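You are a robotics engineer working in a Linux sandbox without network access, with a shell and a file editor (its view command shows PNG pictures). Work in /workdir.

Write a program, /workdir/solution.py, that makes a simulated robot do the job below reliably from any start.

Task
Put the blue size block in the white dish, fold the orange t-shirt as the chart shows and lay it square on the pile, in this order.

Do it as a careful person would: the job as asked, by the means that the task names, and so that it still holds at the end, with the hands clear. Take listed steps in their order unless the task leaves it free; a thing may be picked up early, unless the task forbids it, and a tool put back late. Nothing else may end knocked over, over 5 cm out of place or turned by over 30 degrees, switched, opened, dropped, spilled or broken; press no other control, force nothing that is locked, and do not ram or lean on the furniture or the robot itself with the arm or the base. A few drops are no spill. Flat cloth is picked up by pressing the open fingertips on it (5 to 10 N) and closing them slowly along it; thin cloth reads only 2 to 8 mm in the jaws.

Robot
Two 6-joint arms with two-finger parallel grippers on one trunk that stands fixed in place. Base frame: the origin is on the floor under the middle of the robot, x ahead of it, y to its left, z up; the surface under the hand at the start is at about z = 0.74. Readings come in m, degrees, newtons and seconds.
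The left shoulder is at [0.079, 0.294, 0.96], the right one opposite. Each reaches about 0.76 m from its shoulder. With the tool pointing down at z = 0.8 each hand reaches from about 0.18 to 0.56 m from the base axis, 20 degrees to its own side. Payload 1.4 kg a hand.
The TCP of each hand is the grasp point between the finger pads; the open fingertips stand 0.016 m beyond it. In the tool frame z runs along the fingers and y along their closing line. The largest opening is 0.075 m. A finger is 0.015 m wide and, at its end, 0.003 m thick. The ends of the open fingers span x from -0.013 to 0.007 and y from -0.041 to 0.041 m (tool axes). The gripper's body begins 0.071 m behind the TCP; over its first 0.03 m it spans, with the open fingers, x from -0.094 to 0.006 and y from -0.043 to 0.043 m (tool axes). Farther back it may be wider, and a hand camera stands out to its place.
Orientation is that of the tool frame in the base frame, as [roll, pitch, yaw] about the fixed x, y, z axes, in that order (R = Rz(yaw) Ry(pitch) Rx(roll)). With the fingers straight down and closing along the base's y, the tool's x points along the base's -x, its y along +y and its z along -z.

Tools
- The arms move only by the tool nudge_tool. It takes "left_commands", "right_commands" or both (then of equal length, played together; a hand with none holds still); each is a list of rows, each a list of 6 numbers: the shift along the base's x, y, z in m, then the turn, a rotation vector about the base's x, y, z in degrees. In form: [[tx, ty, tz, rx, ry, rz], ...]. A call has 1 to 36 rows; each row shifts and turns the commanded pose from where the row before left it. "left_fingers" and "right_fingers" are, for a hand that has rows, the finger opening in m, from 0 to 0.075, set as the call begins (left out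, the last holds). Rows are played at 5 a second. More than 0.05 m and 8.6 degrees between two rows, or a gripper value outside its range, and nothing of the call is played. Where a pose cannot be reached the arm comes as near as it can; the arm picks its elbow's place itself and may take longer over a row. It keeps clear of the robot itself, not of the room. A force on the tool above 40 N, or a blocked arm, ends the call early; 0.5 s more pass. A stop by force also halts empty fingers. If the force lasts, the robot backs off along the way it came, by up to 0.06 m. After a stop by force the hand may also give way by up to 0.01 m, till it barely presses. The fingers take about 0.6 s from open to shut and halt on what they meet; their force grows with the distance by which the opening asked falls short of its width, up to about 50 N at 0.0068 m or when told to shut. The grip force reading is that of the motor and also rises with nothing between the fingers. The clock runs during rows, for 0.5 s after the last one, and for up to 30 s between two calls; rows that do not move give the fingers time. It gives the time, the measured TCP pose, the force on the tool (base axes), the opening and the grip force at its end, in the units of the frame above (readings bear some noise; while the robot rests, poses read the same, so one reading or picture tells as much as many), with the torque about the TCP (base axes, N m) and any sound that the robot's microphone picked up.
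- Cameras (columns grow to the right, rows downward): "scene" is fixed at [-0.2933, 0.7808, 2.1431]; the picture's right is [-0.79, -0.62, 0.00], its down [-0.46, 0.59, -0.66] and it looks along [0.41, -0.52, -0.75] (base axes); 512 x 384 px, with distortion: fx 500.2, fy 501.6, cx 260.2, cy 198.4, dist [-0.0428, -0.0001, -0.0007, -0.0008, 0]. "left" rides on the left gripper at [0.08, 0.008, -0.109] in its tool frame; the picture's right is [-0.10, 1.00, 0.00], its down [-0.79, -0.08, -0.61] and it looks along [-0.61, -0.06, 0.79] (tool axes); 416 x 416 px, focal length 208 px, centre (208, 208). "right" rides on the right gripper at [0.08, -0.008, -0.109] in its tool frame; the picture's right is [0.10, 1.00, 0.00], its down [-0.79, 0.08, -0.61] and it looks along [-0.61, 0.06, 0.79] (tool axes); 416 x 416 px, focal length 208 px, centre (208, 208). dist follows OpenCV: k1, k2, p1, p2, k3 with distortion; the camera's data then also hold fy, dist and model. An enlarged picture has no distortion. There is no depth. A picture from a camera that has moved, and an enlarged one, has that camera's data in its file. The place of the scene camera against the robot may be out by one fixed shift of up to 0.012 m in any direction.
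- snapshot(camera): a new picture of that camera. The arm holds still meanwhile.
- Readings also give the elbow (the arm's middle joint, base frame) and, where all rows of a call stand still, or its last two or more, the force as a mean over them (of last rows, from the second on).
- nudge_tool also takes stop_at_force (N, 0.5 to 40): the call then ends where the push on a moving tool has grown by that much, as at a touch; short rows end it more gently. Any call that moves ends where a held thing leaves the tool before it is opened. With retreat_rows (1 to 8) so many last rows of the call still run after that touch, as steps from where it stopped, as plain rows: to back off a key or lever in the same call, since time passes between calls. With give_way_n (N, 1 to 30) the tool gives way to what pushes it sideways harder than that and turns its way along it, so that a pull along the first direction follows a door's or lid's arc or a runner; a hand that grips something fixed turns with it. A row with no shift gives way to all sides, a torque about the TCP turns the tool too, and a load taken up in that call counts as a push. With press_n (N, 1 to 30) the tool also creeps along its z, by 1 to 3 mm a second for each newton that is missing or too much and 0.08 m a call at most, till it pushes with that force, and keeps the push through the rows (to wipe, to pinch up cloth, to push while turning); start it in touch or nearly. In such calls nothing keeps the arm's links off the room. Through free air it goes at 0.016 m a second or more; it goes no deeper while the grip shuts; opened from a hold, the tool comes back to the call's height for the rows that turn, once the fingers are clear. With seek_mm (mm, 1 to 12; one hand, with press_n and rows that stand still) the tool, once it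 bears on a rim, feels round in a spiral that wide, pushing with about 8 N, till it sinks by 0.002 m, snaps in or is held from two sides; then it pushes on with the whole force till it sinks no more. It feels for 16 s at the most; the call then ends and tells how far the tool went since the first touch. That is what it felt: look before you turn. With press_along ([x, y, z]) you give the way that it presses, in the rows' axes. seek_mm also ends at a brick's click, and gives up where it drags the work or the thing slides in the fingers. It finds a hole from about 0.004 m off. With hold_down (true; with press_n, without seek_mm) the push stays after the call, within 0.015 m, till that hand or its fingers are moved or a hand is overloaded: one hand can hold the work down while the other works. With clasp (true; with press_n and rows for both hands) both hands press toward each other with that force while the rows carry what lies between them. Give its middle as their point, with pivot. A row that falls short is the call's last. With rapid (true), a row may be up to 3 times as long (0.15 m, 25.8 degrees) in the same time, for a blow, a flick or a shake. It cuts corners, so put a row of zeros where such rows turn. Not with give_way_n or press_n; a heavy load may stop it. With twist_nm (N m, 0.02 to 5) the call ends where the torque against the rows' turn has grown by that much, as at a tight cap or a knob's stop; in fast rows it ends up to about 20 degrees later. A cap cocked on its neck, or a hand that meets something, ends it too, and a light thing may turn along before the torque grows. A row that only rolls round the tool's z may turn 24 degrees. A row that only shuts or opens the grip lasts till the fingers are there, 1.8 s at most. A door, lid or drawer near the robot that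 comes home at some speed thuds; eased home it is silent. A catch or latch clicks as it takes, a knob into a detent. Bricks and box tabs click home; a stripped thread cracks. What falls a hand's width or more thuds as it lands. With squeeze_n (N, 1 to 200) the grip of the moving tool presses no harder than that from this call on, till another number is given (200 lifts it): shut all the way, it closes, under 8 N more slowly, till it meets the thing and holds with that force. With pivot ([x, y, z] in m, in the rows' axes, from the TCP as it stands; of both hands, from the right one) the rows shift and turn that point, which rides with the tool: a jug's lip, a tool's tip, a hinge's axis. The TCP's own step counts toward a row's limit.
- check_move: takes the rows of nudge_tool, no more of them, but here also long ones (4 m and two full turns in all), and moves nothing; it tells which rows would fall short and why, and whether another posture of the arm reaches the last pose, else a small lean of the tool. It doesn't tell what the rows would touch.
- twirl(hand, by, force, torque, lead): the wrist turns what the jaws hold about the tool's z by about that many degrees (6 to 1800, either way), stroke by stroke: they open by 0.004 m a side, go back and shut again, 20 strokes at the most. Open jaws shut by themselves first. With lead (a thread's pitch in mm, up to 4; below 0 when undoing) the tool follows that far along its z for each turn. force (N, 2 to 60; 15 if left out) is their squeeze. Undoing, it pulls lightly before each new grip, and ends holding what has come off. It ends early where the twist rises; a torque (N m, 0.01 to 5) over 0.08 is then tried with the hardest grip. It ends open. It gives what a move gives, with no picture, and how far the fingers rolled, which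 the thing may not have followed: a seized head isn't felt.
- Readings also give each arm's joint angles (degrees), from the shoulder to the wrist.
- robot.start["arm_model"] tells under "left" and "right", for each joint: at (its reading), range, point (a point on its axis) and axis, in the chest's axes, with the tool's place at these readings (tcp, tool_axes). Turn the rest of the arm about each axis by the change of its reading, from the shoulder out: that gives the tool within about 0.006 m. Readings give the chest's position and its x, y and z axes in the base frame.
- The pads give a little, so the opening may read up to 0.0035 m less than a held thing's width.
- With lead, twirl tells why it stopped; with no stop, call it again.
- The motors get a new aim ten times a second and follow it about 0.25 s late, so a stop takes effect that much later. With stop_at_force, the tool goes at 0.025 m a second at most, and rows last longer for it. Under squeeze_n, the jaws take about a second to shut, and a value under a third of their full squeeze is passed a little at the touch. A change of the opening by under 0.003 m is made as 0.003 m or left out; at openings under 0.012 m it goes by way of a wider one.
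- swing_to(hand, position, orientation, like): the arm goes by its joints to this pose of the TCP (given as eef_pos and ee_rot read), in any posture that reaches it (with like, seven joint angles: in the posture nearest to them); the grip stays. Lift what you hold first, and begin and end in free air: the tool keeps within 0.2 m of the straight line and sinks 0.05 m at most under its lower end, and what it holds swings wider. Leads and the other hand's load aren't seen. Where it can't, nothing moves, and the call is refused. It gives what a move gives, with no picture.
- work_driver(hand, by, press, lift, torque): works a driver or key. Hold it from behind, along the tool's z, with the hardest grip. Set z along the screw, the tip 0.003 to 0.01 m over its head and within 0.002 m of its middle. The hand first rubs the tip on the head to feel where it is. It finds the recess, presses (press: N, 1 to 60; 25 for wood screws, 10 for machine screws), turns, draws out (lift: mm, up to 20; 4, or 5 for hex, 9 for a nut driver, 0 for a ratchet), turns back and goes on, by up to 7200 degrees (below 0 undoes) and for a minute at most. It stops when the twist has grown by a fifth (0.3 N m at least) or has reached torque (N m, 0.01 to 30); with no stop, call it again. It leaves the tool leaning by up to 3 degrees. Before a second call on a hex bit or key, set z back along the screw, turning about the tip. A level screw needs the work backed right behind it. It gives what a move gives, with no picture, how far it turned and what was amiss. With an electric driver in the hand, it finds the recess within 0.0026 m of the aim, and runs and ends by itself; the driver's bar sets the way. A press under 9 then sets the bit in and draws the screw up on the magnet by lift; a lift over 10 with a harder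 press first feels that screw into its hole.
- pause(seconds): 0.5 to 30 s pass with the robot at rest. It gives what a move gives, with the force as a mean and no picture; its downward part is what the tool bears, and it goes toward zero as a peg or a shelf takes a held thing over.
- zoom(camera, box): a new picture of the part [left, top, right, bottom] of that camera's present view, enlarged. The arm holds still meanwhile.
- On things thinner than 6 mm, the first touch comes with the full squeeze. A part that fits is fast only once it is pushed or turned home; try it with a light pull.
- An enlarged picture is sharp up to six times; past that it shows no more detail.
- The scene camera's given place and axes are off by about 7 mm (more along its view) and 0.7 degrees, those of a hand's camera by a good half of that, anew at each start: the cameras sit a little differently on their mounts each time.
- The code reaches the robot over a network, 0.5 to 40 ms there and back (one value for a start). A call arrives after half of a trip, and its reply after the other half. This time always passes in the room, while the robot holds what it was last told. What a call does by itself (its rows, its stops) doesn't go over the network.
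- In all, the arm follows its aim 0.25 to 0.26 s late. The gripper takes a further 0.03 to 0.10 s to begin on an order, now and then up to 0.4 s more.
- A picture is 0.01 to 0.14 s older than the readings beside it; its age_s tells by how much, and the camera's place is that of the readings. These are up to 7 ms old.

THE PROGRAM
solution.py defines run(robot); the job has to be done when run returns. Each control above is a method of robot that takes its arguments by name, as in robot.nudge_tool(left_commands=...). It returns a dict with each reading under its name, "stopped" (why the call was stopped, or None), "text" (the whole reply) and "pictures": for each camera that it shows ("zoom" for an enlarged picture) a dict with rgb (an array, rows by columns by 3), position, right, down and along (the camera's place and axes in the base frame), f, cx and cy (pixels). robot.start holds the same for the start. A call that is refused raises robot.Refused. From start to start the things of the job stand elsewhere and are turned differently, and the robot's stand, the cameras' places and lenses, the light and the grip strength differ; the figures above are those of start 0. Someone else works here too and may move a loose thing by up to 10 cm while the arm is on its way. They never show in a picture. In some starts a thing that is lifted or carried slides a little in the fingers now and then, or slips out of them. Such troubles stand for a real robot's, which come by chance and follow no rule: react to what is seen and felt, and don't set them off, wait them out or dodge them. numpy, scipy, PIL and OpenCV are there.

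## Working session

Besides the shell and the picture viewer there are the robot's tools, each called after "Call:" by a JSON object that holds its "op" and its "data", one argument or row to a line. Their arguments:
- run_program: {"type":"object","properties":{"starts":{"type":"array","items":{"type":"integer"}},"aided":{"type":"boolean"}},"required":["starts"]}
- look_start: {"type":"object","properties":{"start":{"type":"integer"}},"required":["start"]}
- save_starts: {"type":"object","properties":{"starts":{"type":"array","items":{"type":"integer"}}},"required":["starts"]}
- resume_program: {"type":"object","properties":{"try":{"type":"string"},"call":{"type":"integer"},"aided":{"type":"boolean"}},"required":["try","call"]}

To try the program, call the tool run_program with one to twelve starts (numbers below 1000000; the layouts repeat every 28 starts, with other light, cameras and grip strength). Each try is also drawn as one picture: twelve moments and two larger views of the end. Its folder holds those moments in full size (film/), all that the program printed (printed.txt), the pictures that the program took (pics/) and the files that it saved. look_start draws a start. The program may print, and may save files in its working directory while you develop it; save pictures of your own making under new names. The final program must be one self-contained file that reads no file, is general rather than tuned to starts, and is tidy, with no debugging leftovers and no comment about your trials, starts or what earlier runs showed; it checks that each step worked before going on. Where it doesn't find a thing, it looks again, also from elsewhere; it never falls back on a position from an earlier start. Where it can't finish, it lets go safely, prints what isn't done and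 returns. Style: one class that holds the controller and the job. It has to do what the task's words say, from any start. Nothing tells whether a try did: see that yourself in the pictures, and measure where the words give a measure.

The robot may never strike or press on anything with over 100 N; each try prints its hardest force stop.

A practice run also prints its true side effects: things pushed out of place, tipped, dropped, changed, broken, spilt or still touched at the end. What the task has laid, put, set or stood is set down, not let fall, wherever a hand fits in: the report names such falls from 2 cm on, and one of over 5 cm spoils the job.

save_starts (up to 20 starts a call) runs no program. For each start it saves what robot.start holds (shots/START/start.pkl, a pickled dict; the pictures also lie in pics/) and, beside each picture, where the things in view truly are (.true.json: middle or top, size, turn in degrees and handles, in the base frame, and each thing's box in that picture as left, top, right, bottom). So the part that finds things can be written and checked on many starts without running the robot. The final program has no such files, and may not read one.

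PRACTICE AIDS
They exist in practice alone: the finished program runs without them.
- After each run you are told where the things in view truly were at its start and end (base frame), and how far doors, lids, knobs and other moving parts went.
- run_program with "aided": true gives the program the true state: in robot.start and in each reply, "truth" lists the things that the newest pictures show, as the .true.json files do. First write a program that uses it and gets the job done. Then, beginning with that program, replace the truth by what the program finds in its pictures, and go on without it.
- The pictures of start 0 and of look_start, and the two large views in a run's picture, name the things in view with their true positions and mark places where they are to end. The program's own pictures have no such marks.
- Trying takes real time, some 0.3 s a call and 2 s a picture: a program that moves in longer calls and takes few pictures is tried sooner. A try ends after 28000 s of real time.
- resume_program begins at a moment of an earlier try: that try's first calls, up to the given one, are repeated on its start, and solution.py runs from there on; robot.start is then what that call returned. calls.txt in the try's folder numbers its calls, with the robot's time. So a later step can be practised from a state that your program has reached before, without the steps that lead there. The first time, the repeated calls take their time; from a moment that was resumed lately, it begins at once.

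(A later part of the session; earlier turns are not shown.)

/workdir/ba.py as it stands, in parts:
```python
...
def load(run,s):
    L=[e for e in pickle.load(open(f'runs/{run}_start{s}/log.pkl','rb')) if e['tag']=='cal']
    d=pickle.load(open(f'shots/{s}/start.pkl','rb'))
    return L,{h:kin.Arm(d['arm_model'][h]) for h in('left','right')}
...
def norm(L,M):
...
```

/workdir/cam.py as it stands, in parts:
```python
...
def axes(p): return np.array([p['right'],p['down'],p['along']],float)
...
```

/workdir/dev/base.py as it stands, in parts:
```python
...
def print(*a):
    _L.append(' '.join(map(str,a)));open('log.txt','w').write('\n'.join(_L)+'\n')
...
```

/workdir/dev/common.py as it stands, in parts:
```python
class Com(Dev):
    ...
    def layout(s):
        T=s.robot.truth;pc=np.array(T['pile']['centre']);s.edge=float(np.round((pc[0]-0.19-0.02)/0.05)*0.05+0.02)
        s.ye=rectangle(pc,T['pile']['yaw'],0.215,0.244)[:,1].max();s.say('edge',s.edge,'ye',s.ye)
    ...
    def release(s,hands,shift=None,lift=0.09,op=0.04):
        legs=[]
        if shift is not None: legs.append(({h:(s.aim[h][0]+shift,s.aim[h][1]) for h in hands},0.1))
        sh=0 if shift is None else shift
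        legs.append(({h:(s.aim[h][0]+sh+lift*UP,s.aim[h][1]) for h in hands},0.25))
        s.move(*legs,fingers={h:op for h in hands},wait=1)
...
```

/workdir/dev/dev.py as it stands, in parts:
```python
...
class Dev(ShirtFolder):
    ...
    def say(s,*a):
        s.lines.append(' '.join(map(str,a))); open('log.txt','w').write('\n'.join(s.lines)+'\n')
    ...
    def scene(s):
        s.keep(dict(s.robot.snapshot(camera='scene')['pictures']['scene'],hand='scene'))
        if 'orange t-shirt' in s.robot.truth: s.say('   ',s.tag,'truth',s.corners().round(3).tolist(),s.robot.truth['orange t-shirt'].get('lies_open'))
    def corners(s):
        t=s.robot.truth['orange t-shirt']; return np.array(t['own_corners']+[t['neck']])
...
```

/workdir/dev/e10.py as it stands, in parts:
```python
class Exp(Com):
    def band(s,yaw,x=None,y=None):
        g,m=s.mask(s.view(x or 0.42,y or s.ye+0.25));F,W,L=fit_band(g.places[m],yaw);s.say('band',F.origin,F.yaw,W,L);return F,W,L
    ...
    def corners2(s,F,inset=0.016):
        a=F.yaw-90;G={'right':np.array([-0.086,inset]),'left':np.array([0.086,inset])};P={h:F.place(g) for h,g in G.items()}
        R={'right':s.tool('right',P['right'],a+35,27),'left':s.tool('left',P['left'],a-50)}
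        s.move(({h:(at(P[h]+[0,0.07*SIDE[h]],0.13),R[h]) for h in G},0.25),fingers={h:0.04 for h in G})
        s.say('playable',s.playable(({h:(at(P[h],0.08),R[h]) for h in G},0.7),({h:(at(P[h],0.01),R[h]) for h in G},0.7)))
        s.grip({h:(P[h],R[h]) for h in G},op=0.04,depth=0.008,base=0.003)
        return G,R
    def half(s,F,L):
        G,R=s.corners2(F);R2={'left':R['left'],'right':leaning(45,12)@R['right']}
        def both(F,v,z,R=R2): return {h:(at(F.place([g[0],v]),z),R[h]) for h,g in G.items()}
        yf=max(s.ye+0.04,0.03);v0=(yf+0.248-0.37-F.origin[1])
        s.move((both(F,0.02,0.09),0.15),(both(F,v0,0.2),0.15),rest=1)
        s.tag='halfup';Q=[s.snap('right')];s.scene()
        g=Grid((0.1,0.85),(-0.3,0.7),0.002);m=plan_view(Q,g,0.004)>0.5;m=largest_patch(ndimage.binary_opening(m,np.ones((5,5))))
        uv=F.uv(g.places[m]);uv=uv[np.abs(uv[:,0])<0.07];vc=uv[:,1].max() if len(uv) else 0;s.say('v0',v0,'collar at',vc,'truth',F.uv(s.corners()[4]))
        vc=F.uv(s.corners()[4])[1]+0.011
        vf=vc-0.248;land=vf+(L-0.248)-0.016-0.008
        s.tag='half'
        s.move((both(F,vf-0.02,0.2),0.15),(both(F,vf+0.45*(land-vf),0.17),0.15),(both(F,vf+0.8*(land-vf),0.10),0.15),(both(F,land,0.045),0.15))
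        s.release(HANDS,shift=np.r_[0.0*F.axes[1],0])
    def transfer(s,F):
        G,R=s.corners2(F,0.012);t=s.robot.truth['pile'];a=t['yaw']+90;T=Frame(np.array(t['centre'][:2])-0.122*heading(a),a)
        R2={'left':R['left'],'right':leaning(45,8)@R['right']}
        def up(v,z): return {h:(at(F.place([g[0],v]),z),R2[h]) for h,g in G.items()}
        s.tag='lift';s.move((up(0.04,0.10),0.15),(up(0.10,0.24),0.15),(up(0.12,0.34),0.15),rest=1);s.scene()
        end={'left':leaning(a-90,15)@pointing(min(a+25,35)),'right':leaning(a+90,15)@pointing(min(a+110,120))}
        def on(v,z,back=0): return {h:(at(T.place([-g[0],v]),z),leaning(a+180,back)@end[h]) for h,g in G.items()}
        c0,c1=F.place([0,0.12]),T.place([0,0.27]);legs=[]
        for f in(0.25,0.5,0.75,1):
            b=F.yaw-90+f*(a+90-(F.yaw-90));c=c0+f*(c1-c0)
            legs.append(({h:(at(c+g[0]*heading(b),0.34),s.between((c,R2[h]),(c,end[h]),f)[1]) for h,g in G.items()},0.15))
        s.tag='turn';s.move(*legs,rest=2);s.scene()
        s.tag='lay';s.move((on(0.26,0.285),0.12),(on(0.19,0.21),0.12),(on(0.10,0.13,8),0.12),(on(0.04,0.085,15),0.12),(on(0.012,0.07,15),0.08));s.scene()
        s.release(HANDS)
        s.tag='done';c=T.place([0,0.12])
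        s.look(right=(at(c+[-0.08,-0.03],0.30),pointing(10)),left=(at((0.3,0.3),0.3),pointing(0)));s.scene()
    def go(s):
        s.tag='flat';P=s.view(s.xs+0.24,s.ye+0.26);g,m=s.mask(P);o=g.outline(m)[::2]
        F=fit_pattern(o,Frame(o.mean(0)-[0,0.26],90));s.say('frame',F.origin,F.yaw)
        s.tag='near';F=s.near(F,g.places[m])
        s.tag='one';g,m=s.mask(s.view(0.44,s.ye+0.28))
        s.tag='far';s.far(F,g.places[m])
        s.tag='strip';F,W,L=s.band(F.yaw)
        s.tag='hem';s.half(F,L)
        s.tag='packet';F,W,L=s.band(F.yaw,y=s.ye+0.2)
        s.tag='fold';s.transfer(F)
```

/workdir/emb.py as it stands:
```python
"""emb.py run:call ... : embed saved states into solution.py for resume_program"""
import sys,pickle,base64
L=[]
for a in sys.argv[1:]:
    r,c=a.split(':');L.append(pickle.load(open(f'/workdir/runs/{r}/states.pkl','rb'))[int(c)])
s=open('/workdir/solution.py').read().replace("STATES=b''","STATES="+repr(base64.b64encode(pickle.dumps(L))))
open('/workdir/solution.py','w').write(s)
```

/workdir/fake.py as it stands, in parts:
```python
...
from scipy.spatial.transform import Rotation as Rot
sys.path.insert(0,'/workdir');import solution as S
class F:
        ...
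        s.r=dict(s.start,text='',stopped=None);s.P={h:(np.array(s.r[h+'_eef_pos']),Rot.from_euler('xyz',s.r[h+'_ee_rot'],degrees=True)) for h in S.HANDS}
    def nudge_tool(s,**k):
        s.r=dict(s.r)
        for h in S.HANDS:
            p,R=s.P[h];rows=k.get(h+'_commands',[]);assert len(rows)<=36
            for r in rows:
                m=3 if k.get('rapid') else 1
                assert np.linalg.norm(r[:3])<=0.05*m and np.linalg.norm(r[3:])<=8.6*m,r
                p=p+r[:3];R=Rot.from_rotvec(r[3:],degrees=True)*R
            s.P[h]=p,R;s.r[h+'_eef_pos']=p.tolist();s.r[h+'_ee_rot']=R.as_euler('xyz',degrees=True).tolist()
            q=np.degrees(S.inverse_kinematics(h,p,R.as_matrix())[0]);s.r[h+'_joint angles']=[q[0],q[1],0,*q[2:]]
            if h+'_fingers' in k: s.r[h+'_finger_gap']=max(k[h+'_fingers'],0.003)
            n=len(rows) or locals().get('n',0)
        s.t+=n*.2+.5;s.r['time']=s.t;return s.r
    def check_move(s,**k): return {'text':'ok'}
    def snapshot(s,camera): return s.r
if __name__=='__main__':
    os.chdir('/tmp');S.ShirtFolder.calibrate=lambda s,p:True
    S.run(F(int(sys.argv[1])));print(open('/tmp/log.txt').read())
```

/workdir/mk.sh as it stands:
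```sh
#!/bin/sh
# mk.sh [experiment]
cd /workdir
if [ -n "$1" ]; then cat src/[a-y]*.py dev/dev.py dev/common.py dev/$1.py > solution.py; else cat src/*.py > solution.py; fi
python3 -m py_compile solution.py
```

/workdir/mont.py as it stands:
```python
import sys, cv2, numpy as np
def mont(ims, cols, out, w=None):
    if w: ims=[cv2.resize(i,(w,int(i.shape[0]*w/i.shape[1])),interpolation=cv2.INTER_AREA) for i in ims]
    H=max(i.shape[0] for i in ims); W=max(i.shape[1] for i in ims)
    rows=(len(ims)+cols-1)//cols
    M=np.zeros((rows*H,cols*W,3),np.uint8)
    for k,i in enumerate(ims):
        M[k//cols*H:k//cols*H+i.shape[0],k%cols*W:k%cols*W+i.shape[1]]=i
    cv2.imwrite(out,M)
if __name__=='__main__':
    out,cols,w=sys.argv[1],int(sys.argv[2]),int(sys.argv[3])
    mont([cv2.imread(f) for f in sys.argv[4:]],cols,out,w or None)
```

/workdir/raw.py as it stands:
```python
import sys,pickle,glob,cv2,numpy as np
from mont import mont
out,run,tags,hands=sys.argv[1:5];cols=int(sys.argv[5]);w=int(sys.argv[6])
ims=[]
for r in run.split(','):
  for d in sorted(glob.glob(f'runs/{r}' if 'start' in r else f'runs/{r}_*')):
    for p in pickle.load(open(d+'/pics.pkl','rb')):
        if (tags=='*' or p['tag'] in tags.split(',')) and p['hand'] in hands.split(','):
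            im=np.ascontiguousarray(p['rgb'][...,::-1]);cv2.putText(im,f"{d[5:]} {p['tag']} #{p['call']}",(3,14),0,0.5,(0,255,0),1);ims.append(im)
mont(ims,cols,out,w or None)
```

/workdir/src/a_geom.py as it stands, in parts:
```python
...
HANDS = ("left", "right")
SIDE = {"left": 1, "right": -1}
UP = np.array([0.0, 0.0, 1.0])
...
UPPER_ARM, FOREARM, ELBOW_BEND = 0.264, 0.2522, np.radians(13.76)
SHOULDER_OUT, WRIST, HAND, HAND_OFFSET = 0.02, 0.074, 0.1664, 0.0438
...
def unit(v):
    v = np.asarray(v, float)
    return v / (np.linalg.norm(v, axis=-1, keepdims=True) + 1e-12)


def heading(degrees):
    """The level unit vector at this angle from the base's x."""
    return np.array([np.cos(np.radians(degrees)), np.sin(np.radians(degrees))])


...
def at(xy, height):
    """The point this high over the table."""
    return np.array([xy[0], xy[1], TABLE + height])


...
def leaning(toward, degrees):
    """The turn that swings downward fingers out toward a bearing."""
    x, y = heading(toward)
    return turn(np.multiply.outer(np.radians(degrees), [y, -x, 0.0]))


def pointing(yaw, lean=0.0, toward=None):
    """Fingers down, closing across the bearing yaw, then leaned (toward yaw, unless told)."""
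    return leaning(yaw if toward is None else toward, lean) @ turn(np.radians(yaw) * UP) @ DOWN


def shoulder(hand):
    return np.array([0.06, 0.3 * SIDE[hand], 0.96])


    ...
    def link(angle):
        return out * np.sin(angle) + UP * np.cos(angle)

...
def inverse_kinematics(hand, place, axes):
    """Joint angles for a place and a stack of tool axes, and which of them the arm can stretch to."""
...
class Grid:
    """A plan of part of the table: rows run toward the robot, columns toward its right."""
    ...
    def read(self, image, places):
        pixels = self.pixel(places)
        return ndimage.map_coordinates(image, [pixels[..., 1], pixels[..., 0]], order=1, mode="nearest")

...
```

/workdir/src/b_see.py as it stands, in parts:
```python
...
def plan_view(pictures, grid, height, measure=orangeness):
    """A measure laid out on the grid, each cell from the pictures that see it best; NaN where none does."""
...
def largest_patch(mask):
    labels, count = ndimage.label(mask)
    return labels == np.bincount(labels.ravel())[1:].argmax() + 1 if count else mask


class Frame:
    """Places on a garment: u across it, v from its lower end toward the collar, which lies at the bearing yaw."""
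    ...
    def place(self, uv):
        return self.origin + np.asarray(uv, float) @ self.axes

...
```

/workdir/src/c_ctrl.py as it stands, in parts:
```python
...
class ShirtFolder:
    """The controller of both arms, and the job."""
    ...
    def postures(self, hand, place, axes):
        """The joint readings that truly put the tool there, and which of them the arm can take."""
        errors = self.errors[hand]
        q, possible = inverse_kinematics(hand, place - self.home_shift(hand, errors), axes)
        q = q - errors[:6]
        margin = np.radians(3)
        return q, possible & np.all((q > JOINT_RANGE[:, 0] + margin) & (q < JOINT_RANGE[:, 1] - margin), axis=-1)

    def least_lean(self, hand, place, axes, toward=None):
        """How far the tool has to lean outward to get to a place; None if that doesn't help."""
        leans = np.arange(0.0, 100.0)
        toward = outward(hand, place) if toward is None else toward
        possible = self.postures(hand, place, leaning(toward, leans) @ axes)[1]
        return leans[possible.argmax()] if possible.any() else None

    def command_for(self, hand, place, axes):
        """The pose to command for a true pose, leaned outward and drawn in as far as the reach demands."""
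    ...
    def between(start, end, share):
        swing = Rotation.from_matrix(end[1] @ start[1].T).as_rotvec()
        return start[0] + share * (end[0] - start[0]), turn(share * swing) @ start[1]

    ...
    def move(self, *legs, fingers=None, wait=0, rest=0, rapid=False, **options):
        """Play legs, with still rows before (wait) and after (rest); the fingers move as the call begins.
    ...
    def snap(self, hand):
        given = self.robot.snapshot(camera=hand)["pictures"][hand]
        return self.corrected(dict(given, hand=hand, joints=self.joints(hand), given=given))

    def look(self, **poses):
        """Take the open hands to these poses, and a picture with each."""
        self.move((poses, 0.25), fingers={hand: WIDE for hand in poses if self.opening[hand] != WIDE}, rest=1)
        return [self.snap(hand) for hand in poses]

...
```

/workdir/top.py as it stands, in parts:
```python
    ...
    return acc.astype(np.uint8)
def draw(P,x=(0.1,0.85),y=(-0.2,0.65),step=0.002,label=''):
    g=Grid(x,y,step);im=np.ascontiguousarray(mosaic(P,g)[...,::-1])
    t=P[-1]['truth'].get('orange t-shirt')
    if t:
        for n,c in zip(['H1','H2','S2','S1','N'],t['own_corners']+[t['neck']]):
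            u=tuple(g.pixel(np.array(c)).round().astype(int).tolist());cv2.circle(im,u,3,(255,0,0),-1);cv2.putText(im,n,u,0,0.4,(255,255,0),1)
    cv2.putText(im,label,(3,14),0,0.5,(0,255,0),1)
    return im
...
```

Call:
{"op": "run_program", "data": {
  "starts": [0,4,6,2],
  "aided": true
}}

```text
start 0: the program ran to its end; ended at 16 s after 501 calls; force stops 0; side effects: none; picture: runs/014_start0/film.png
truly, at the start (base frame, m): blue size block middle [0.284, -0.052, 0.791], turned -78.0 degrees; white dish top [0.57, -0.211, 0.744], turned -86.0 degrees; orange t-shirt middle [0.4, 0.198, 0.762], its own corners (two of the hem, then the upper outer ends) [[0.355, 0.185, 0.746], [0.371, 0.196, 0.741], [0.457, 0.143, 0.741], [0.287, 0.295, 0.743]], the middle of its top edge [0.463, 0.262, 0.742], 21% lying open; folded orange t-shirt middle [0.319, -0.051, 0.771], turned -83.0 degrees; folded orange t-shirt middle [0.331, -0.041, 0.75], turned -85.0 degrees; white dish middle [0.57, -0.211, 0.751], turned -86.0 degrees; folding chart middle [0.741, -0.091, 0.873], turned -92.0 degrees
truly, at the end (base frame, m): blue size block middle [0.284, -0.052, 0.791], turned -78.0 degrees; white dish top [0.57, -0.211, 0.744], turned -86.0 degrees; orange t-shirt middle [0.4, 0.198, 0.762], its own corners (two of the hem, then the upper outer ends) [[0.355, 0.185, 0.746], [0.371, 0.196, 0.741], [0.457, 0.143, 0.741], [0.287, 0.295, 0.743]], the middle of its top edge [0.463, 0.262, 0.742], 21% lying open; folded orange t-shirt middle [0.319, -0.051, 0.771], turned -83.0 degrees; folded orange t-shirt middle [0.331, -0.041, 0.75], turned -85.0 degrees; white dish middle [0.57, -0.211, 0.751], turned -86.0 degrees

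start 4: the program ran to its end; ended at 17 s after 501 calls; force stops 0; side effects: none; picture: runs/014_start4/film.png
truly, at the start (base frame, m): blue size block middle [0.293, -0.258, 0.791], turned -72.0 degrees; white dish top [0.56, -0.222, 0.744], turned -91.0 degrees; orange t-shirt middle [0.365, 0.081, 0.762], its own corners (two of the hem, then the upper outer ends) [[0.321, 0.098, 0.746], [0.341, 0.097, 0.741], [0.378, 0.002, 0.741], [0.332, 0.226, 0.743]], the middle of its top edge [0.454, 0.095, 0.742], 21% lying open; folded orange t-shirt middle [0.327, -0.253, 0.771], turned -77.0 degrees; folded orange t-shirt middle [0.338, -0.24, 0.75], turned -79.0 degrees; white dish middle [0.56, -0.222, 0.751], turned -91.0 degrees; folding chart middle [0.733, -0.221, 0.873], turned -93.0 degrees
truly, at the end (base frame, m): blue size block middle [0.293, -0.258, 0.791], turned -72.0 degrees; white dish top [0.56, -0.222, 0.744], turned -91.0 degrees; orange t-shirt middle [0.365, 0.081, 0.762], its own corners (two of the hem, then the upper outer ends) [[0.321, 0.098, 0.746], [0.341, 0.097, 0.741], [0.378, 0.002, 0.741], [0.332, 0.226, 0.743]], the middle of its top edge [0.454, 0.095, 0.742], 21% lying open; folded orange t-shirt middle [0.327, -0.253, 0.771], turned -77.0 degrees; folded orange t-shirt middle [0.338, -0.24, 0.75], turned -79.0 degrees; white dish middle [0.56, -0.222, 0.751], turned -91.0 degrees; folding chart middle [0.733, -0.221, 0.873], turned -93.0 degrees

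start 6: the program ran to its end; ended at 9 s after 501 calls; force stops 0; side effects: none; picture: runs/014_start6/film.png
truly, at the start (base frame, m): blue size block middle [0.356, -0.117, 0.791], turned -87.0 degrees; white dish top [0.623, -0.213, 0.744], turned -68.0 degrees; orange t-shirt middle [0.477, 0.188, 0.762], its own corners (two of the hem, then the upper outer ends) [[0.43, 0.191, 0.746], [0.449, 0.196, 0.741], [0.511, 0.116, 0.741], [0.404, 0.317, 0.743]], the middle of its top edge [0.558, 0.226, 0.742], 21% lying open; folded orange t-shirt middle [0.39, -0.121, 0.771], turned -92.0 degrees; folded orange t-shirt middle [0.399, -0.12, 0.75], turned -95.0 degrees
truly, at the end (base frame, m): blue size block middle [0.356, -0.117, 0.791], turned -87.0 degrees; white dish top [0.623, -0.213, 0.744], turned -68.0 degrees; orange t-shirt middle [0.477, 0.188, 0.762], its own corners (two of the hem, then the upper outer ends) [[0.43, 0.191, 0.746], [0.449, 0.196, 0.741], [0.511, 0.116, 0.741], [0.404, 0.317, 0.743]], the middle of its top edge [0.558, 0.226, 0.742], 21% lying open; folded orange t-shirt middle [0.39, -0.121, 0.771], turned -92.0 degrees; folded orange t-shirt middle [0.399, -0.12, 0.75], turned -95.0 degrees; white dish middle [0.623, -0.213, 0.751], turned -68.0 degrees

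start 2: the program ran to its end; ended at 20 s after 501 calls; force stops 0; side effects: none; picture: runs/014_start2/film.png
truly, at the start (base frame, m): blue size block middle [0.42, -0.168, 0.791], turned -93.0 degrees; white dish top [0.694, -0.183, 0.744], turned -83.0 degrees; orange t-shirt middle [0.589, 0.2, 0.762], its own corners (two of the hem, then the upper outer ends) [[0.545, 0.216, 0.746], [0.565, 0.216, 0.741], [0.603, 0.121, 0.741], [0.555, 0.345, 0.743]], the middle of its top edge [0.678, 0.215, 0.742], 21% lying open; folded orange t-shirt middle [0.454, -0.176, 0.771], turned -97.0 degrees; folded orange t-shirt middle [0.463, -0.18, 0.75], turned -100.0 degrees; white dish middle [0.694, -0.183, 0.751], turned -83.0 degrees
truly, at the end (base frame, m): blue size block middle [0.42, -0.168, 0.791], turned -93.0 degrees; white dish top [0.694, -0.183, 0.744], turned -83.0 degrees; orange t-shirt middle [0.589, 0.2, 0.762], its own corners (two of the hem, then the upper outer ends) [[0.545, 0.216, 0.746], [0.565, 0.216, 0.741], [0.603, 0.121, 0.741], [0.555, 0.345, 0.743]], the middle of its top edge [0.678, 0.215, 0.742], 21% lying open; folded orange t-shirt middle [0.454, -0.176, 0.771], turned -97.0 degrees; folded orange t-shirt middle [0.463, -0.18, 0.75], turned -100.0 degrees
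```

```bash
cd /workdir; cat > fitcoll.py <<'E'
import pickle,glob,re,numpy as np
exec(open('src/a_geom.py').read())
D=[]
for f in sorted(glob.glob('runs/014_start*/coll.pkl')): D+=pickle.load(open(f,'rb'))
def frames(hand,p,R):
    q=inverse_kinematics(hand,p,R)[0];side=SIDE[hand]
    out=np.array([np.cos(q[0]),-side*np.sin(q[0]),0]);ac=np.array([-out[1],out[0],0])*side;link=lambda a:out*np.sin(a)+UP*np.cos(a)
    el=shoulder(hand)+SHOULDER_OUT*out+UPPER_ARM*link(q[1]);fa=q[1]+q[2]-ELBOW_BEND;w1=el+FOREARM*link(fa);pt=q[1:4].sum();w2=w1+WRIST*link(pt)
    x0=link(pt+np.pi/2);z=R[:,2]
    # tool, swing link, pitch link, forearm (left-handed mirror for the right arm)
    return np.array([p,w2,w1,w1]),np.array([R*[1,side,1],np.stack([x0,np.cross(z,x0)*side,z],1),np.stack([x0,ac,link(pt)],1),np.stack([link(fa+np.pi/2),ac,link(fa)],1)])
data=[]
for A,B,R,t,mv in D:
    if 'row 1' in t or 'refused' in t: continue
    m=re.search(mv+r" hand would fall short: row 2 \(row 2: (.*?); short by ([\d\.]+) m and ([\d\.]+)",t)
    P=dict(B);hit=0
    if m:
        if 'other' not in m.group(1) or float(m.group(3))>0.5 or float(m.group(2))>0.235: continue
        P[mv]=B[mv]+unit(A[mv]-B[mv])*float(m.group(2));hit=1
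    elif 'short' in t: continue
    data.append((P,R,hit))
    if hit:
        Q=dict(P);Q[mv]=P[mv]+unit(A[mv]-B[mv])*0.03;data.append((Q,R,0))
hit=np.array([d[2] for d in data])>0;print(len(data),hit.sum())
Fr={h:[np.array(v) for v in zip(*[frames(h,d[0][h],d[1][h]) for d in data])] for h in HANDS}
S0=np.array([[0,-0.003,0.035,0.0,0.012],[0,-0.003,-0.035,0.0,0.012],[0,-0.01,0.04,-0.04,0.018],[0,-0.01,-0.04,-0.04,0.018],[0,-0.015,0.04,-0.085,0.025],[0,-0.015,-0.04,-0.085,0.025],[0,-0.07,0.03,-0.085,0.025],[0,-0.07,-0.03,-0.085,0.025],
 [0,-0.044,0,-0.12,0.035],[0,0.08,0.008,-0.109,0.025],[0,0.04,0,-0.105,0.015],[1,0,0,0.01,0.04],[1,0.04,0,0,0.035],[1,-0.04,0,0,0.035],[2,0,0,0.04,0.035],[2,0.04,0,0.06,0.035],[2,-0.04,0,0.06,0.035],[2,0,0,0,0.04]]+[[3,0,0,-d,0.04] for d in(0.04,0.08,0.12,0.16,0.21,0.25)])
fi=S0[:,0].astype(int);x0=S0[:,1:].ravel();n=len(S0)
def gap(x,jac=False):
    S=x.reshape(-1,4);c={h:Fr[h][0][:,fi]+np.einsum('nkij,kj->nki',Fr[h][1][:,fi],S[:,:3]) for h in HANDS}
    v=c['left'][:,:,None]-c['right'][:,None];d=(np.linalg.norm(v,axis=-1)-S[:,3,None]-S[:,3]).reshape(len(hit),-1);k=d.argmin(1);N=np.arange(len(k));g=d[N,k]
    if not jac: return g,k
    i,j=k//n,k%n;u=unit(v[N,i,j]);J=np.zeros((len(k),n,4))
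    np.add.at(J,(N,i),np.c_[np.einsum('ni,nij->nj',u,Fr['left'][1][N,fi[i]]),-np.ones(len(k))]);np.add.at(J,(N,j),np.c_[-np.einsum('ni,nij->nj',u,Fr['right'][1][N,fi[j]]),-np.ones(len(k))])
    return g,J.reshape(len(k),-1)
def res(x):
    g=gap(x)[0];return np.r_[np.where(hit,g,np.minimum(g,0))/0.004,(x-x0)/0.008]
def jac(x):
    g,J=gap(x,True);return np.r_[J*(hit|(g<0))[:,None]/0.004,np.eye(len(x))/0.008]
g=gap(x0)[0];print('init',np.percentile(g[hit],[1,5,25,50,75,95,99]).round(3))
x=least_squares(res,x0,jac,loss='soft_l1').x
g,k=gap(x);print('fit',np.percentile(g[hit],[0,1,5,25,50,75,95,99,100]).round(3),np.percentile(g[~hit],[0,1,5,25]).round(3))
k=k[hit];print(np.c_[fi,x.reshape(-1,4)*1000,np.bincount(np.r_[k//n,k%n],minlength=n)].round().astype(int))
pickle.dump((fi,x.reshape(-1,4)),open('balls.pkl','wb'))
E
python3 fitcoll.py
```

```text
2942 1259
init [-0.041 -0.032 -0.02  -0.008  0.004  0.022  0.031]
fit [-0.011 -0.007 -0.005 -0.002  0.     0.002  0.006  0.01   0.017] [-0.049 -0.003  0.001  0.012]
[[   0   -2   45   -1    8    5]
 [   0   -3  -39    5    3    5]
 [   0  -21   42  -44    4    6]
 [   0   -5  -42  -39    4   11]
 [   0  -14   40  -83    5    5]
 [   0  -16  -45  -98    5   20]
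 [   0  -88   45  -81    4   25]
 [   0  -94  -50  -72    6   75]
 [   0  -43   -1 -151   29    4]
 [   0   89    6 -127    9   58]
 [   0   41    2 -101    5    2]
 [   1   -1    0    7   38  201]
 [   1   30    4    0   19    2]
 [   1  -67   -9    8   27  984]
 [   2    0    0   40   35    0]
 [   2   12  -11   51   26   22]
 [   2  -60   -3   58   34  549]
 [   2    0   -7   19   45  344]
 [   3   -4   -7  -21   49  153]
 [   3    4   -2  -67   30   28]
 [   3  -13   -5 -116   28   13]
 [   3   -3    5 -166   32    4]
 [   3   -9  -13 -217   38    2]
 [   3    0    0 -250   40    0]]
```

```bash
cd /workdir; cat > cmodel.py <<'E'
import pickle,numpy as np
exec(open('/workdir/src/a_geom.py').read());exec(open('/workdir/src/b_see.py').read());exec(open('/workdir/src/c_ctrl.py').read())
FI,BS=pickle.load(open('/workdir/balls.pkl','rb'))
def frames(hand,p,R):
    q=inverse_kinematics(hand,p,R)[0];side=SIDE[hand]
    out=np.array([np.cos(q[0]),-side*np.sin(q[0]),0]);ac=np.array([-out[1],out[0],0])*side;link=lambda a:out*np.sin(a)+UP*np.cos(a)
    el=shoulder(hand)+SHOULDER_OUT*out+UPPER_ARM*link(q[1]);fa=q[1]+q[2]-ELBOW_BEND;w1=el+FOREARM*link(fa);pt=q[1:4].sum();w2=w1+WRIST*link(pt)
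    x0=link(pt+np.pi/2);z=R[:,2]
    return np.array([p,w2,w1,w1]),np.array([R*[1,side,1],np.stack([x0,np.cross(z,x0)*side,z],1),np.stack([x0,ac,link(pt)],1),np.stack([link(fa+np.pi/2),ac,link(fa)],1)])
def balls(h,p,R):
    o,A=frames(h,p,R);return o[FI]+np.einsum('kij,kj->ki',A[FI],BS[:,:3]),BS[:,3]
def clearance(L,R):
    a,r=balls('left',*L);b,_=balls('right',*R);return (np.linalg.norm(a[:,None]-b[None],axis=-1)-r[:,None]-r[None]).min()
def bodyx(h,pose):
    c,r=balls(h,*pose);return (c[:18,0]-r[:18]).min()
K=ShirtFolder.__new__(ShirtFolder);K.errors={h:np.zeros(12) for h in HANDS}
def tool(h,xy,yaw,least=0,z=0.008):
    l=K.least_lean(h,at(xy,z),pointing(yaw),yaw)
    if l is None or l>44: return None,l
    l=max(l,least);R=pointing(yaw,l)
    return ((at(xy,z),R) if K.postures(h,at(xy,z),R)[1] else None),l
E
cat > /tmp/d.py <<'E'
exec(open('/workdir/cmodel.py').read())
pairs,body=pickle.load(open('/tmp/pb.pkl','rb'))
B=[]
for h,p,R,k in body:
    c,r=balls(h,p,R);B.append((c[:18]*[1,SIDE[h],1],k))
C=np.array([b[0] for b in B]);hit=np.array([b[1] for b in B])>0;r=BS[:18,3]
def boxd(x):
    out=[]
    for X,Y,Z in x.reshape(-1,3):
        q=np.stack([C[...,0]-X,np.abs(C[...,1])-Y,C[...,2]-Z],-1);out.append((np.linalg.norm(np.maximum(q,0),axis=-1)+np.minimum(q.max(-1),0)-r).min(1))
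    return np.min(out,0)
for x0 in ([0.13,0.45,0.89,0.08,0.2,1.1],[0.14,0.1,0.9,0.12,0.4,0.95]):
  x=least_squares(lambda x:np.where(hit,boxd(x),np.minimum(boxd(x),0))/0.005,np.array(x0),loss='cauchy').x
  print(x.round(3),np.percentile(boxd(x)[hit],[1,5,25,50,75,95,99]).round(3),np.percentile(boxd(x)[~hit],[0,1,5]).round(3))
for xc,y in((0.41,0.02),(0.41,0.14),(0.44,0.02),(0.44,0.14)):
    print('xc',xc,'y',y,' right yaw ->',list(range(0,91,15)))
    for yl in(-60,-30,0,20):
        L,ll=tool('left',(xc+0.086,y),yl)
        if L is None: continue
        row=[]
        for yr in range(0,91,15):
            R,lr=tool('right',(xc-0.086,y),yr,15);R2,_=tool('right',(xc-0.086,y),yr,27)
            row.append('     -    ' if R is None else f'{clearance(L,R)*1000:3.0f}/{clearance(L,R2)*1000 if R2 else 0:3.0f}({lr:2.0f})')
        print(f' L{yl:4d}({ll:2.0f})',*row)
print('lift');
for y in(0.02,0.08,0.14):
  for lean in(27,40,55):
    print(y,lean,[round(1000*clearance(K.command_for('left',at((0.496,y),z),pointing(-40)),K.command_for('right',at((0.324,y),z),pointing(40,lean)))) for z in(0.02,0.1,0.18,0.26,0.34)])
E
python3 /tmp/d.py
```

```text
[ 0.169  0.435  0.881 -0.033  0.168  1.008] [-0.014 -0.008 -0.002  0.001  0.012  0.036  0.07 ] [-0.012 -0.002  0.021]
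[0.18  0.14  0.856 0.103 0.414 0.946] [-0.035 -0.016 -0.003  0.008  0.03   0.061  0.076] [-0.027 -0.006  0.015]
xc 0.41 y 0.02  right yaw -> [0, 15, 30, 45, 60, 75, 90]
 L -60( 9)  19/ 29(15)  17/ 31(15)  16/ 35(15)  16/ 37(15)  16/ 39(15)  16/ 36(15)  18/ 33(15)
 L -30(10)   5/ 15(15)  13/ 28(15)  24/ 42(15)  23/ 45(15)  17/ 37(15)  10/ 27(15)  22/ 26(15)
 L   0( 9)  25/ 31(15)  23/ 27(15)   9/ 11(15)   5/ -5(15)  16/ -5(15)  23/ 11(15)  24/ 27(15)
 L  20( 9)   5/ 17(15)  -1/  3(15)  15/  3(15)  26/ 16(15)  26/ 32(15)  27/ 33(15)  28/ 28(15)
xc 0.41 y 0.14  right yaw -> [0, 15, 30, 45, 60, 75, 90]
 L -60( 0)  -1/ 20(15)   1/ 31(15)   4/ 39(15)   5/ 38(15)   5/ 35(15)   5/ 32(15)   3/ 31(15)
 L -30( 0)   1/ 26(15)   5/ 35(15)   7/ 33(15)   9/ 32(15)   9/ 32(15)   8/ 33(15)   7/ 31(15)
 L   0( 0)  13/ 38(15)  17/ 38(15)  16/ 24(15)  14/ 14(15)  21/ 15(15)  21/ 26(15)  19/ 40(15)
 L  20( 0)  24/ 38(15)  16/ 25(15)  19/ 18(15)  31/ 23(15)  32/ 35(15)  31/ 50(15)  30/ 46(15)
xc 0.44 y 0.02  right yaw -> [0, 15, 30, 45, 60, 75, 90]
 L -60(16)  16/ 29(15)  15/ 34(15)  15/ 38(15)  14/ 38(15)  14/ 38(15)  15/ 32(15)  15/ 25(15)
 L -30(16)   1/ 11(15)  -1/ 20(15)  13/ 37(15)  13/ 38(15)  13/ 36(15)   5/ 29(15)  12/ 24(15)
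 L   0(16)  15/ 27(15)  14/ 28(15)  14/ 16(15)  13/  6(15)  13/  5(15)  13/ 13(15)   8/ 23(15)
 L  20(18)   2/ 10(15)  10/  5(15)  12/ 13(15)  12/ 26(15)  11/ 19(15)  12/ 10(15)  13/  7(15)
xc 0.44 y 0.14  right yaw -> [0, 15, 30, 45, 60, 75, 90]
 L -60( 1) -23/ -1(15) -20/  9(15) -17/  6(15) -16/  6(15) -16/  8(15) -16/  6(15) -18/  5(15)
 L -30( 4)  -8/ 12(15)  -5/ 18(15)  -3/ 16(15)  -1/ 17(15)  -1/ 20(15)  -2/ 18(15)  -4/ 17(15)
 L   0( 3)  -2/ 17(15)   2/ 14(15)   4/ 13(15)   5/  6(15)   6/  7(15)   5/ 19(15)   3/ 21(15)
 L  20( 2)   6/ 21(15)   9/ 18(15)  12/ 14(15)  12/ 20(15)  12/ 24(15)  12/ 28(15)  11/ 28(15)
lift
0.02 27 [38, 27, 14, 5, -20]
0.02 40 [72, 57, 50, 43, 22]
0.02 55 [108, 95, 84, 72, 62]
0.08 27 [20, -1, -8, -15, -5]
0.08 40 [49, 28, 16, 24, 23]
0.08 55 [92, 69, 54, 45, 40]
0.14 27 [27, -24, -38, -33, -1]
0.14 40 [49, 9, -17, -4, -3]
0.14 55 [94, 51, 28, 23, 13]
```

```bash
cd /workdir
python3 - <<'E'
s=open('fake.py').read()
a=s.index("    def nudge_tool");b=s.index("    def check_move")
s=s[:a]+'''    def nudge_tool(s,**k):
        s.r=dict(s.r);n=max(len(k.get(h+'_commands',[])) for h in S.HANDS);assert n<=36;c=b=tb=9
        for i in range(n):
          for h in S.HANDS:
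            if h+'_commands' not in k: continue
            p,R=s.P[h];r=k[h+'_commands'][i];m=3 if k.get('rapid') else 1
            assert np.linalg.norm(r[:3])<=0.05*m and np.linalg.norm(r[3:])<=8.6*m,r
            p=p+r[:3];R=Rot.from_rotvec(r[3:],degrees=True)*R;s.P[h]=p,R
          Q={h:(s.P[h][0],s.P[h][1].as_matrix()) for h in S.HANDS};c=min(c,C.clearance(Q['left'],Q['right']))
          for h in S.HANDS:
            o,r=C.balls(h,*Q[h])
            for X,Y,Z in((0.169,0.435,0.881),(0.08,0.4,0.95)):
                q=np.stack([o[:18,0]-X,np.abs(o[:18,1])-Y,o[:18,2]-Z],-1);b=min(b,(np.linalg.norm(np.maximum(q,0),axis=-1)+np.minimum(q.max(-1),0)-r[:18]).min())
        for h in S.HANDS:
            p,R=s.P[h];s.r[h+'_eef_pos']=p.tolist();s.r[h+'_ee_rot']=R.as_euler('xyz',degrees=True).tolist()
            q=np.degrees(S.inverse_kinematics(h,p,R.as_matrix())[0]);s.r[h+'_joint angles']=[q[0],q[1],0,*q[2:]]
            if h+'_fingers' in k: s.r[h+'_finger_gap']=max(k[h+'_fingers'],0.003)
        s.cl.append((round(c*1000),round(b*1000)))
        s.t+=n*.2+.5;s.r['time']=s.t;s.r['text']=f'CL{c*1000:.0f}/{b*1000:.0f}';return s.r
'''+s[b:]
s=s.replace("import solution as S","import solution as S,cmodel as C").replace(";s.t=0\n",";s.t=0;s.cl=[]\n")
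open('fake.py','w').write(s)
s=open('dev/e10.py').read()
a=s.index("    def half(");b=s.index("    def go(")
s=s[:a]+'''    def half(s,F,L):
        G,R=s.corners2(F);R2={'left':R['left'],'right':leaning(45,18)@R['right']}
        def both(F,v,z,R=R2): return {h:(at(F.place([g[0],v]),z),R[h]) for h,g in G.items()}
        yf=max(s.ye+0.04,0.03);v0=(yf+0.248-0.37-F.origin[1])
        s.move((both(F,-0.02,0.09),0.15),(both(F,v0,0.2),0.15),rest=1)
        s.tag='halfup';Q=[s.snap('right')];s.scene();s.land(F,L,s.collar(F,Q,v0))
    def collar(s,F,Q,v0):
        g=Grid((0.1,0.85),(-0.3,0.7),0.002);m=plan_view(Q,g,0.01)>0.5;m=largest_patch(ndimage.binary_opening(m,np.ones((5,5))))
        uv=F.uv(g.places[m]);uv=uv[np.abs(uv[:,0])<0.07];vc=uv[:,1].max() if len(uv) else 0;s.say('v0',v0,'collar at',vc,'truth',F.uv(s.corners()[4]))
        return vc
    def land(s,F,L,vc):
        R={h:s.aim[h][1] for h in HANDS};R2={'left':R['left'],'right':leaning(45,10)@R['right']}
        def both(v,z,R): return {h:(at(F.place([0.086*SIDE[h],v]),z),R[h]) for h in HANDS}
        vf=vc-0.244;land=vf+(L-0.244-0.005)-0.06
        s.tag='half'
        s.move((both(vf-0.02,0.185,R2),0.15),(both(vf+0.45*(land-vf),0.15,R2),0.15),(both(vf+0.8*(land-vf),0.09,R),0.15),(both(land,0.045,R),0.15))
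        s.release(HANDS,shift=np.r_[0.02*F.axes[1],0])
    def transfer(s,F):
        G,R=s.corners2(F,0.012);t=s.robot.truth['pile'];a=t['yaw']+90;T=Frame(np.array(t['centre'][:2])-0.122*heading(a),a)
        def up(c,z,lean): return {h:(at(c+g[0]*F.axes[0],z),leaning(45,lean*(h=='right'))@R[h]) for h,g in G.items()}
        c=F.place([0,0.012]);c0=np.array([c[0],0.0])
        s.tag='lift';s.move((up(c+0.3*(c0-c),0.10,18),0.15),(up(c0,0.22,30),0.15),(up(c0,0.32,30),0.15),rest=1);s.scene()
        R2={h:s.aim[h][1] for h in HANDS}
        end={'left':leaning(a-90,12)@pointing(min(a+25,35)),'right':leaning(a+90,15)@pointing(min(a+110,115))}
        def on(v,z,back=0): return {h:(at(T.place([-g[0],v]),z),leaning(a+180,back)@end[h]) for h,g in G.items()}
        c1=T.place([0,0.26]);legs=[]
        for f in(0.25,0.5,0.75,1):
            b=F.yaw-90+f*(a+90-(F.yaw-90));c=c0+f*f*(c1-c0)
            legs.append(({h:(at(c+g[0]*heading(b),0.32),s.between((c,R2[h]),(c,end[h]),f)[1]) for h,g in G.items()},0.15))
        s.tag='turn';s.move(*legs,rest=2);s.scene()
        s.tag='lay';s.move((on(0.25,0.275),0.12),(on(0.19,0.21),0.12),(on(0.10,0.13,8),0.12),(on(0.04,0.085,15),0.12),(on(0.012,0.07,15),0.08));s.scene()
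        s.release(HANDS)
        s.tag='done';c=T.place([0,0.12])
        s.look(right=(at(c+[-0.06,-0.03],0.30),pointing(10)),left=(at((0.3,0.3),0.3),pointing(0)));s.scene()
'''+s[b:]
open('dev/e10.py','w').write(s)
open('dev/e11.py','w').write(s[:s.index("    def go(")]+'''    def go(s):
        F=Frame([0.423,-0.01],91.97);s.land(F,0.48,0.30)
        s.tag='packet';F,W,L=s.band(F.yaw,y=s.ye+0.2)
        s.tag='fold';s.transfer(F)
''')
E
./mk.sh e11; cat > dry.py <<'E'
import sys,os;sys.path.insert(0,'/workdir')
from fake import *
os.chdir('/tmp');S.Dev.scene=lambda s:None;S.Dev.snap=lambda s,h:None
for st in range(20):
    f=F(st);d=S.Exp(f);d.layout();d.collar=lambda F_,Q,v0:v0+0.385
    try:
        d.look(left=(S.at((0.32,0.39),0.31),S.pointing(0)),right=(S.at((0.25,-0.28),0.26),S.pointing(30)));f.cl=[]
        d.half(S.Frame([0.42,max(d.ye+0.04,0)],90),0.48);print(st,round(d.ye,2),f.cl,end=' | ');f.cl=[]
        d.look(left=(S.at((0.32,0.39),0.31),S.pointing(0)),right=(S.at((0.25,-0.28),0.26),S.pointing(30)))
        d.transfer(S.Frame([0.42,max(d.ye+0.05,0.04)],90));print(f.cl)
    except S.Trouble as e: print(e)
E
python3 dry.py | tr -d ' ' | sed 's/),(/ /g; s/[()]//g'
```

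```text
Traceback (most recent call last):
  File "/workdir/dry.py", line 7, in <module>
    d.look(left=(S.at((0.32,0.39),0.31),S.pointing(0)),right=(S.at((0.25,-0.28),0.26),S.pointing(30)));f.cl=[]
    ~~~~~~^^^^^^^^^^^^^^^^^^^^^^^^^^^^^^^^^^^^^^^^^^^^^^^^^^^^^^^^^^^^^^^^^^^^^^^^^^^^^^^^^^^^^^^^^^^^
  File "/workdir/solution.py", line 460, in look
    self.move((poses, 0.25), fingers={hand: WIDE for hand in poses if self.opening[hand] != WIDE}, rest=1)
    ~~~~~~~~~^^^^^^^^^^^^^^^^^^^^^^^^^^^^^^^^^^^^^^^^^^^^^^^^^^^^^^^^^^^^^^^^^^^^^^^^^^^^^^^^^^^^^^^^^^^^^
  File "/workdir/solution.py", line 549, in move
    s.mark()
    ~~~~~~^^
  File "/workdir/solution.py", line 543, in mark
    s.states[s.robot.n]=pickle.loads(pickle.dumps(dict(state=s.state(),truth=s.robot.truth,n=s.robot.n,time=s.reading['time'],pos=np.r_[s.reading['left_eef_pos'],s.reading['right_eef_pos']])))
                                     ~~~~~~~~~~~~^^^^^^^^^^^^^^^^^^^^^^^^^^^^^^^^^^^^^^^^^^^^^^^^^^^^^^^^^^^^^^^^^^^^^^^^^^^^^^^^^^^^^^^^^^^^^^^^^^^^^^^^^^^^^^^^^^^^^^^^^^^^^^^^^^^^^^^^^^^^^^
_pickle.PicklingError: Can't pickle <function <lambda> at 0x7f602734aac0>: attribute lookup <lambda> on __main__ failed
```

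```bash
cd /workdir; sed -i 's/S.Dev.scene=lambda s:None;/S.Dev.scene=S.Dev.mark=lambda s:None;/' dry.py; python3 dry.py 2>&1 | tail -20| tr -d ' ' | sed 's/),(/ /g; s/[()]//g' | cut -c1-220
```

```text
00.07[66,74 -22,47 15,47 10,36 6,34 4,35]|[1,33 65,74 -19,47 18,47 7,35 76,175 74,-1 74,-1 86,24]
1-0.01[109,74 17,47 29,47 47,36 43,34 12,36]|[34,48 108,74 15,47 31,47 37,35 79,176 74,-10 74,-10 94,19]
2-0.05[107,74 29,47 39,47 55,36 55,34 21,36]|[43,48 108,74 15,47 31,47 37,35 75,176 78,117 78,117 104,132]
30.03[93,74 -3,47 19,47 26,36 28,34 -4,36]|[16,48 88,74 -1,47 15,47 16,35 78,176 76,26 76,26 96,41]
4-0.12[107,74 29,47 39,47 55,36 55,34 21,36]|therightarmcannotreach[0.41-0.30.96]
5-0.04[107,74 28,47 39,47 55,36 55,34 21,36]|[43,48 108,74 15,47 31,47 37,35 78,174 78,-13 78,-13 101,30]
6-0.01[108,74 17,47 29,47 42,36 43,34 12,36]|[33,48 108,74 15,47 31,47 38,35 78,176 78,60 78,60 98,77]
7-0.09[107,74 29,47 39,47 55,36 55,34 21,36]|[43,48 108,74 15,47 31,47 37,35 77,176 78,55 78,55 104,74]
8-0.09[107,74 29,47 39,47 55,36 55,34 21,36]|[43,48 108,74 15,47 31,47 37,35 76,174 78,14 78,14 109,38]
9-0.13[107,74 29,47 39,47 55,36 55,34 21,36]|therightarmcannotreach[0.41-0.320.96]
10-0.09[107,74 29,47 39,47 55,36 55,34 21,36]|[43,48 108,74 15,47 31,47 37,35 75,174 78,31 78,31 108,50]
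11-0.04[107,74 28,47 39,47 55,36 55,34 21,36]|[43,48 108,74 15,47 31,47 37,35 81,178 74,37 79,37 95,49]
12-0.06[107,74 29,47 39,47 55,36 55,34 21,36]|[43,48 108,74 15,47 31,47 37,35 79,174 78,-13 78,-13 103,30]
13-0.05[107,74 29,47 39,47 55,36 55,34 21,36]|[43,48 108,74 15,47 31,47 37,35 80,175 78,-17 78,-17 100,19]
14-0.05[107,74 29,47 39,47 55,36 55,34 21,36]|[43,48 108,74 15,47 31,47 37,35 79,176 76,22 76,22 99,38]
15-0.08[107,74 29,47 39,47 55,36 55,34 21,36]|therightarmcannotreach[0.41-0.30.96]
16-0.06[107,74 29,47 39,47 55,36 55,34 21,36]|[43,48 108,74 15,47 31,47 37,35 79,176 77,39 77,39 102,52]
17-0.09[107,74 29,47 39,47 55,36 55,34 21,36]|[43,48 108,74 15,47 31,47 37,35 75,173 78,24 78,24 108,45]
180.07[66,74 -21,47 16,47 11,36 6,34 4,35]|[1,33 64,74 -18,47 19,47 8,35 71,175 78,118 78,118 92,130]
19-0.1[107,74 29,47 39,47 55,36 55,34 21,36]|therightarmcannotreach[0.41-0.30.96]
```

```bash
cd /workdir; sed -i 's/min(a+110,115)/min(a+105,105)/; s/at(P\[h\]+\[0,0.07\*SIDE\[h\]\],0.13)/at(P[h]-[0,0.06*(h=="right")],0.12)/' dev/e10.py dev/e11.py; ./mk.sh e11; python3 emb.py 013_start2:98
```

```text
(no output)
```

Call:
{"op": "resume_program", "data": {
  "try": "013_start2",
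  "call": 98,
  "aided": true
}}

```text
start 2: the program ran to its end; ended at 173 s after 25 calls; force stops 0; side effects: none; picture: runs/015_start2/film.png
truly, at the start (base frame, m): blue size block middle [0.42, -0.168, 0.791], turned -93.0 degrees; white dish top [0.694, -0.183, 0.744], turned -83.0 degrees; orange t-shirt middle [0.589, 0.2, 0.762], its own corners (two of the hem, then the upper outer ends) [[0.545, 0.216, 0.746], [0.565, 0.216, 0.741], [0.603, 0.121, 0.741], [0.555, 0.345, 0.743]], the middle of its top edge [0.678, 0.215, 0.742], 21% lying open; folded orange t-shirt middle [0.454, -0.176, 0.771], turned -97.0 degrees; folded orange t-shirt middle [0.463, -0.18, 0.75], turned -100.0 degrees; white dish middle [0.694, -0.183, 0.751], turned -83.0 degrees
truly, at the end (base frame, m): white dish top [0.694, -0.183, 0.744], turned -83.0 degrees; orange t-shirt middle [0.414, -0.165, 0.794], its own corners (two of the hem, then the upper outer ends) [[0.502, -0.052, 0.742], [0.505, -0.273, 0.785], [0.477, -0.241, 0.801], [0.488, -0.13, 0.79]], the middle of its top edge [0.541, -0.17, 0.783], 30% lying open; folded orange t-shirt middle [0.454, -0.176, 0.771], turned -97.0 degrees; folded orange t-shirt middle [0.463, -0.18, 0.75], turned -100.0 degrees; white dish middle [0.694, -0.183, 0.751], turned -83.0 degrees
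```

```bash
cd /workdir; cut -c1-190 runs/015_start2/log.txt | grep -v -E ' (flat|one|strip|packet) \|'; sed -i 's/def draw(P,x=(0.1,0.85),y=(-0.2,0.65)/def draw(P,x=(0.1,0.8),y=(-0.2,0.62)/' top.py; python3 raw.py v/b.png 015_start2 packet,lift,turn,lay,done scene,right 3 440
```

```text
#99 t142.6 rt25 half | l [0.498 0.22  0.786] e[-2  0  2] gap3.8 g53 | r [0.33  0.214 0.787] e[1 0 2] gap4.1 g53 
#100 t144.6 rt41 half | l [0.5   0.241 0.871] e[-1  1 -4] gap39.7 g0 | r [0.327 0.236 0.868] e[-1  2 -6] gap40.0 g0 
    packet truth [[0.482, 0.26, 0.787], [0.389, 0.241, 0.786], [0.356, 0.198, 0.749], [0.397, 0.206, 0.759], [0.407, 0.278, 0.742]] 0.26
band [0.415 0.046] 88.85485549691398 0.21211752377588255 0.24127109012300854
#109 t153.5 rt58 fold | l [0.502 0.058 0.861] e[1 1 1] gap39.7 g0 | r [ 0.324 -0.001  0.857] e[-4 -1 -2] gap40.0 g0 
playable True
#111 t155.9 rt69 fold | l [0.503 0.055 0.757] e[2 0 5] gap39.7 g0 | r [0.331 0.069 0.764] e[ 2  9 11] gap40.0 g0 
#112 t157.4 rt83 fold | l [0.501 0.055 0.755] e[ 0 -2  4] gap3.5 g53 | r [0.333 0.07  0.765] e[ 4 10  9] gap5.8 g37 
#113 t160.6 rt109 lift | l [ 0.499 -0.001  1.052] e[-2  1 -8] gap3.5 g53 | r [0.328 0.002 1.053] e[-1  0 -7] gap5.8 g37 
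    lift truth [[0.521, 0.042, 0.845], [0.347, 0.055, 0.858], [0.352, 0.029, 0.923], [0.444, 0.029, 0.87], [0.405, 0.021, 0.828]] 0.1
#115 t164.6 rt145 turn | l [ 0.602 -0.105  1.055] e[ 1  3 -4] gap3.2 g53 | r [ 0.574 -0.27   1.06 ] e[-7  7  1] gap5.5 g36 
    turn truth [[0.581, -0.094, 0.833], [0.545, -0.269, 0.837], [0.57, -0.247, 0.903], [0.556, -0.141, 0.869], [0.59, -0.204, 0.825]] 0.11
#117 t168.9 rt188 lay | l [ 0.364 -0.082  0.815] e[ 9 -5  5] gap3.2 g53 | r [ 0.349 -0.244  0.813] e[14  4  3] gap5.5 g36 
    lay truth [[0.502, -0.052, 0.742], [0.504, -0.273, 0.785], [0.476, -0.241, 0.801], [0.488, -0.131, 0.791], [0.545, -0.176, 0.783]] 0.28
#119 t170.4 rt202 lay | l [ 0.358 -0.077  0.899] e[ 3  0 -1] gap40.0 g0 | r [ 0.33  -0.248  0.896] e[-4  0 -4] gap39.7 g0 
#120 t173.4 rt208 done | l [0.304 0.3   1.04 ] e[4 0 0] gap75.1 g0 | r [ 0.391 -0.204  1.035] e[-2  1 -4] gap74.5 g0 
    done truth [[0.502, -0.052, 0.742], [0.505, -0.273, 0.785], [0.477, -0.241, 0.801], [0.488, -0.13, 0.79], [0.541, -0.17, 0.783]] 0.3
```

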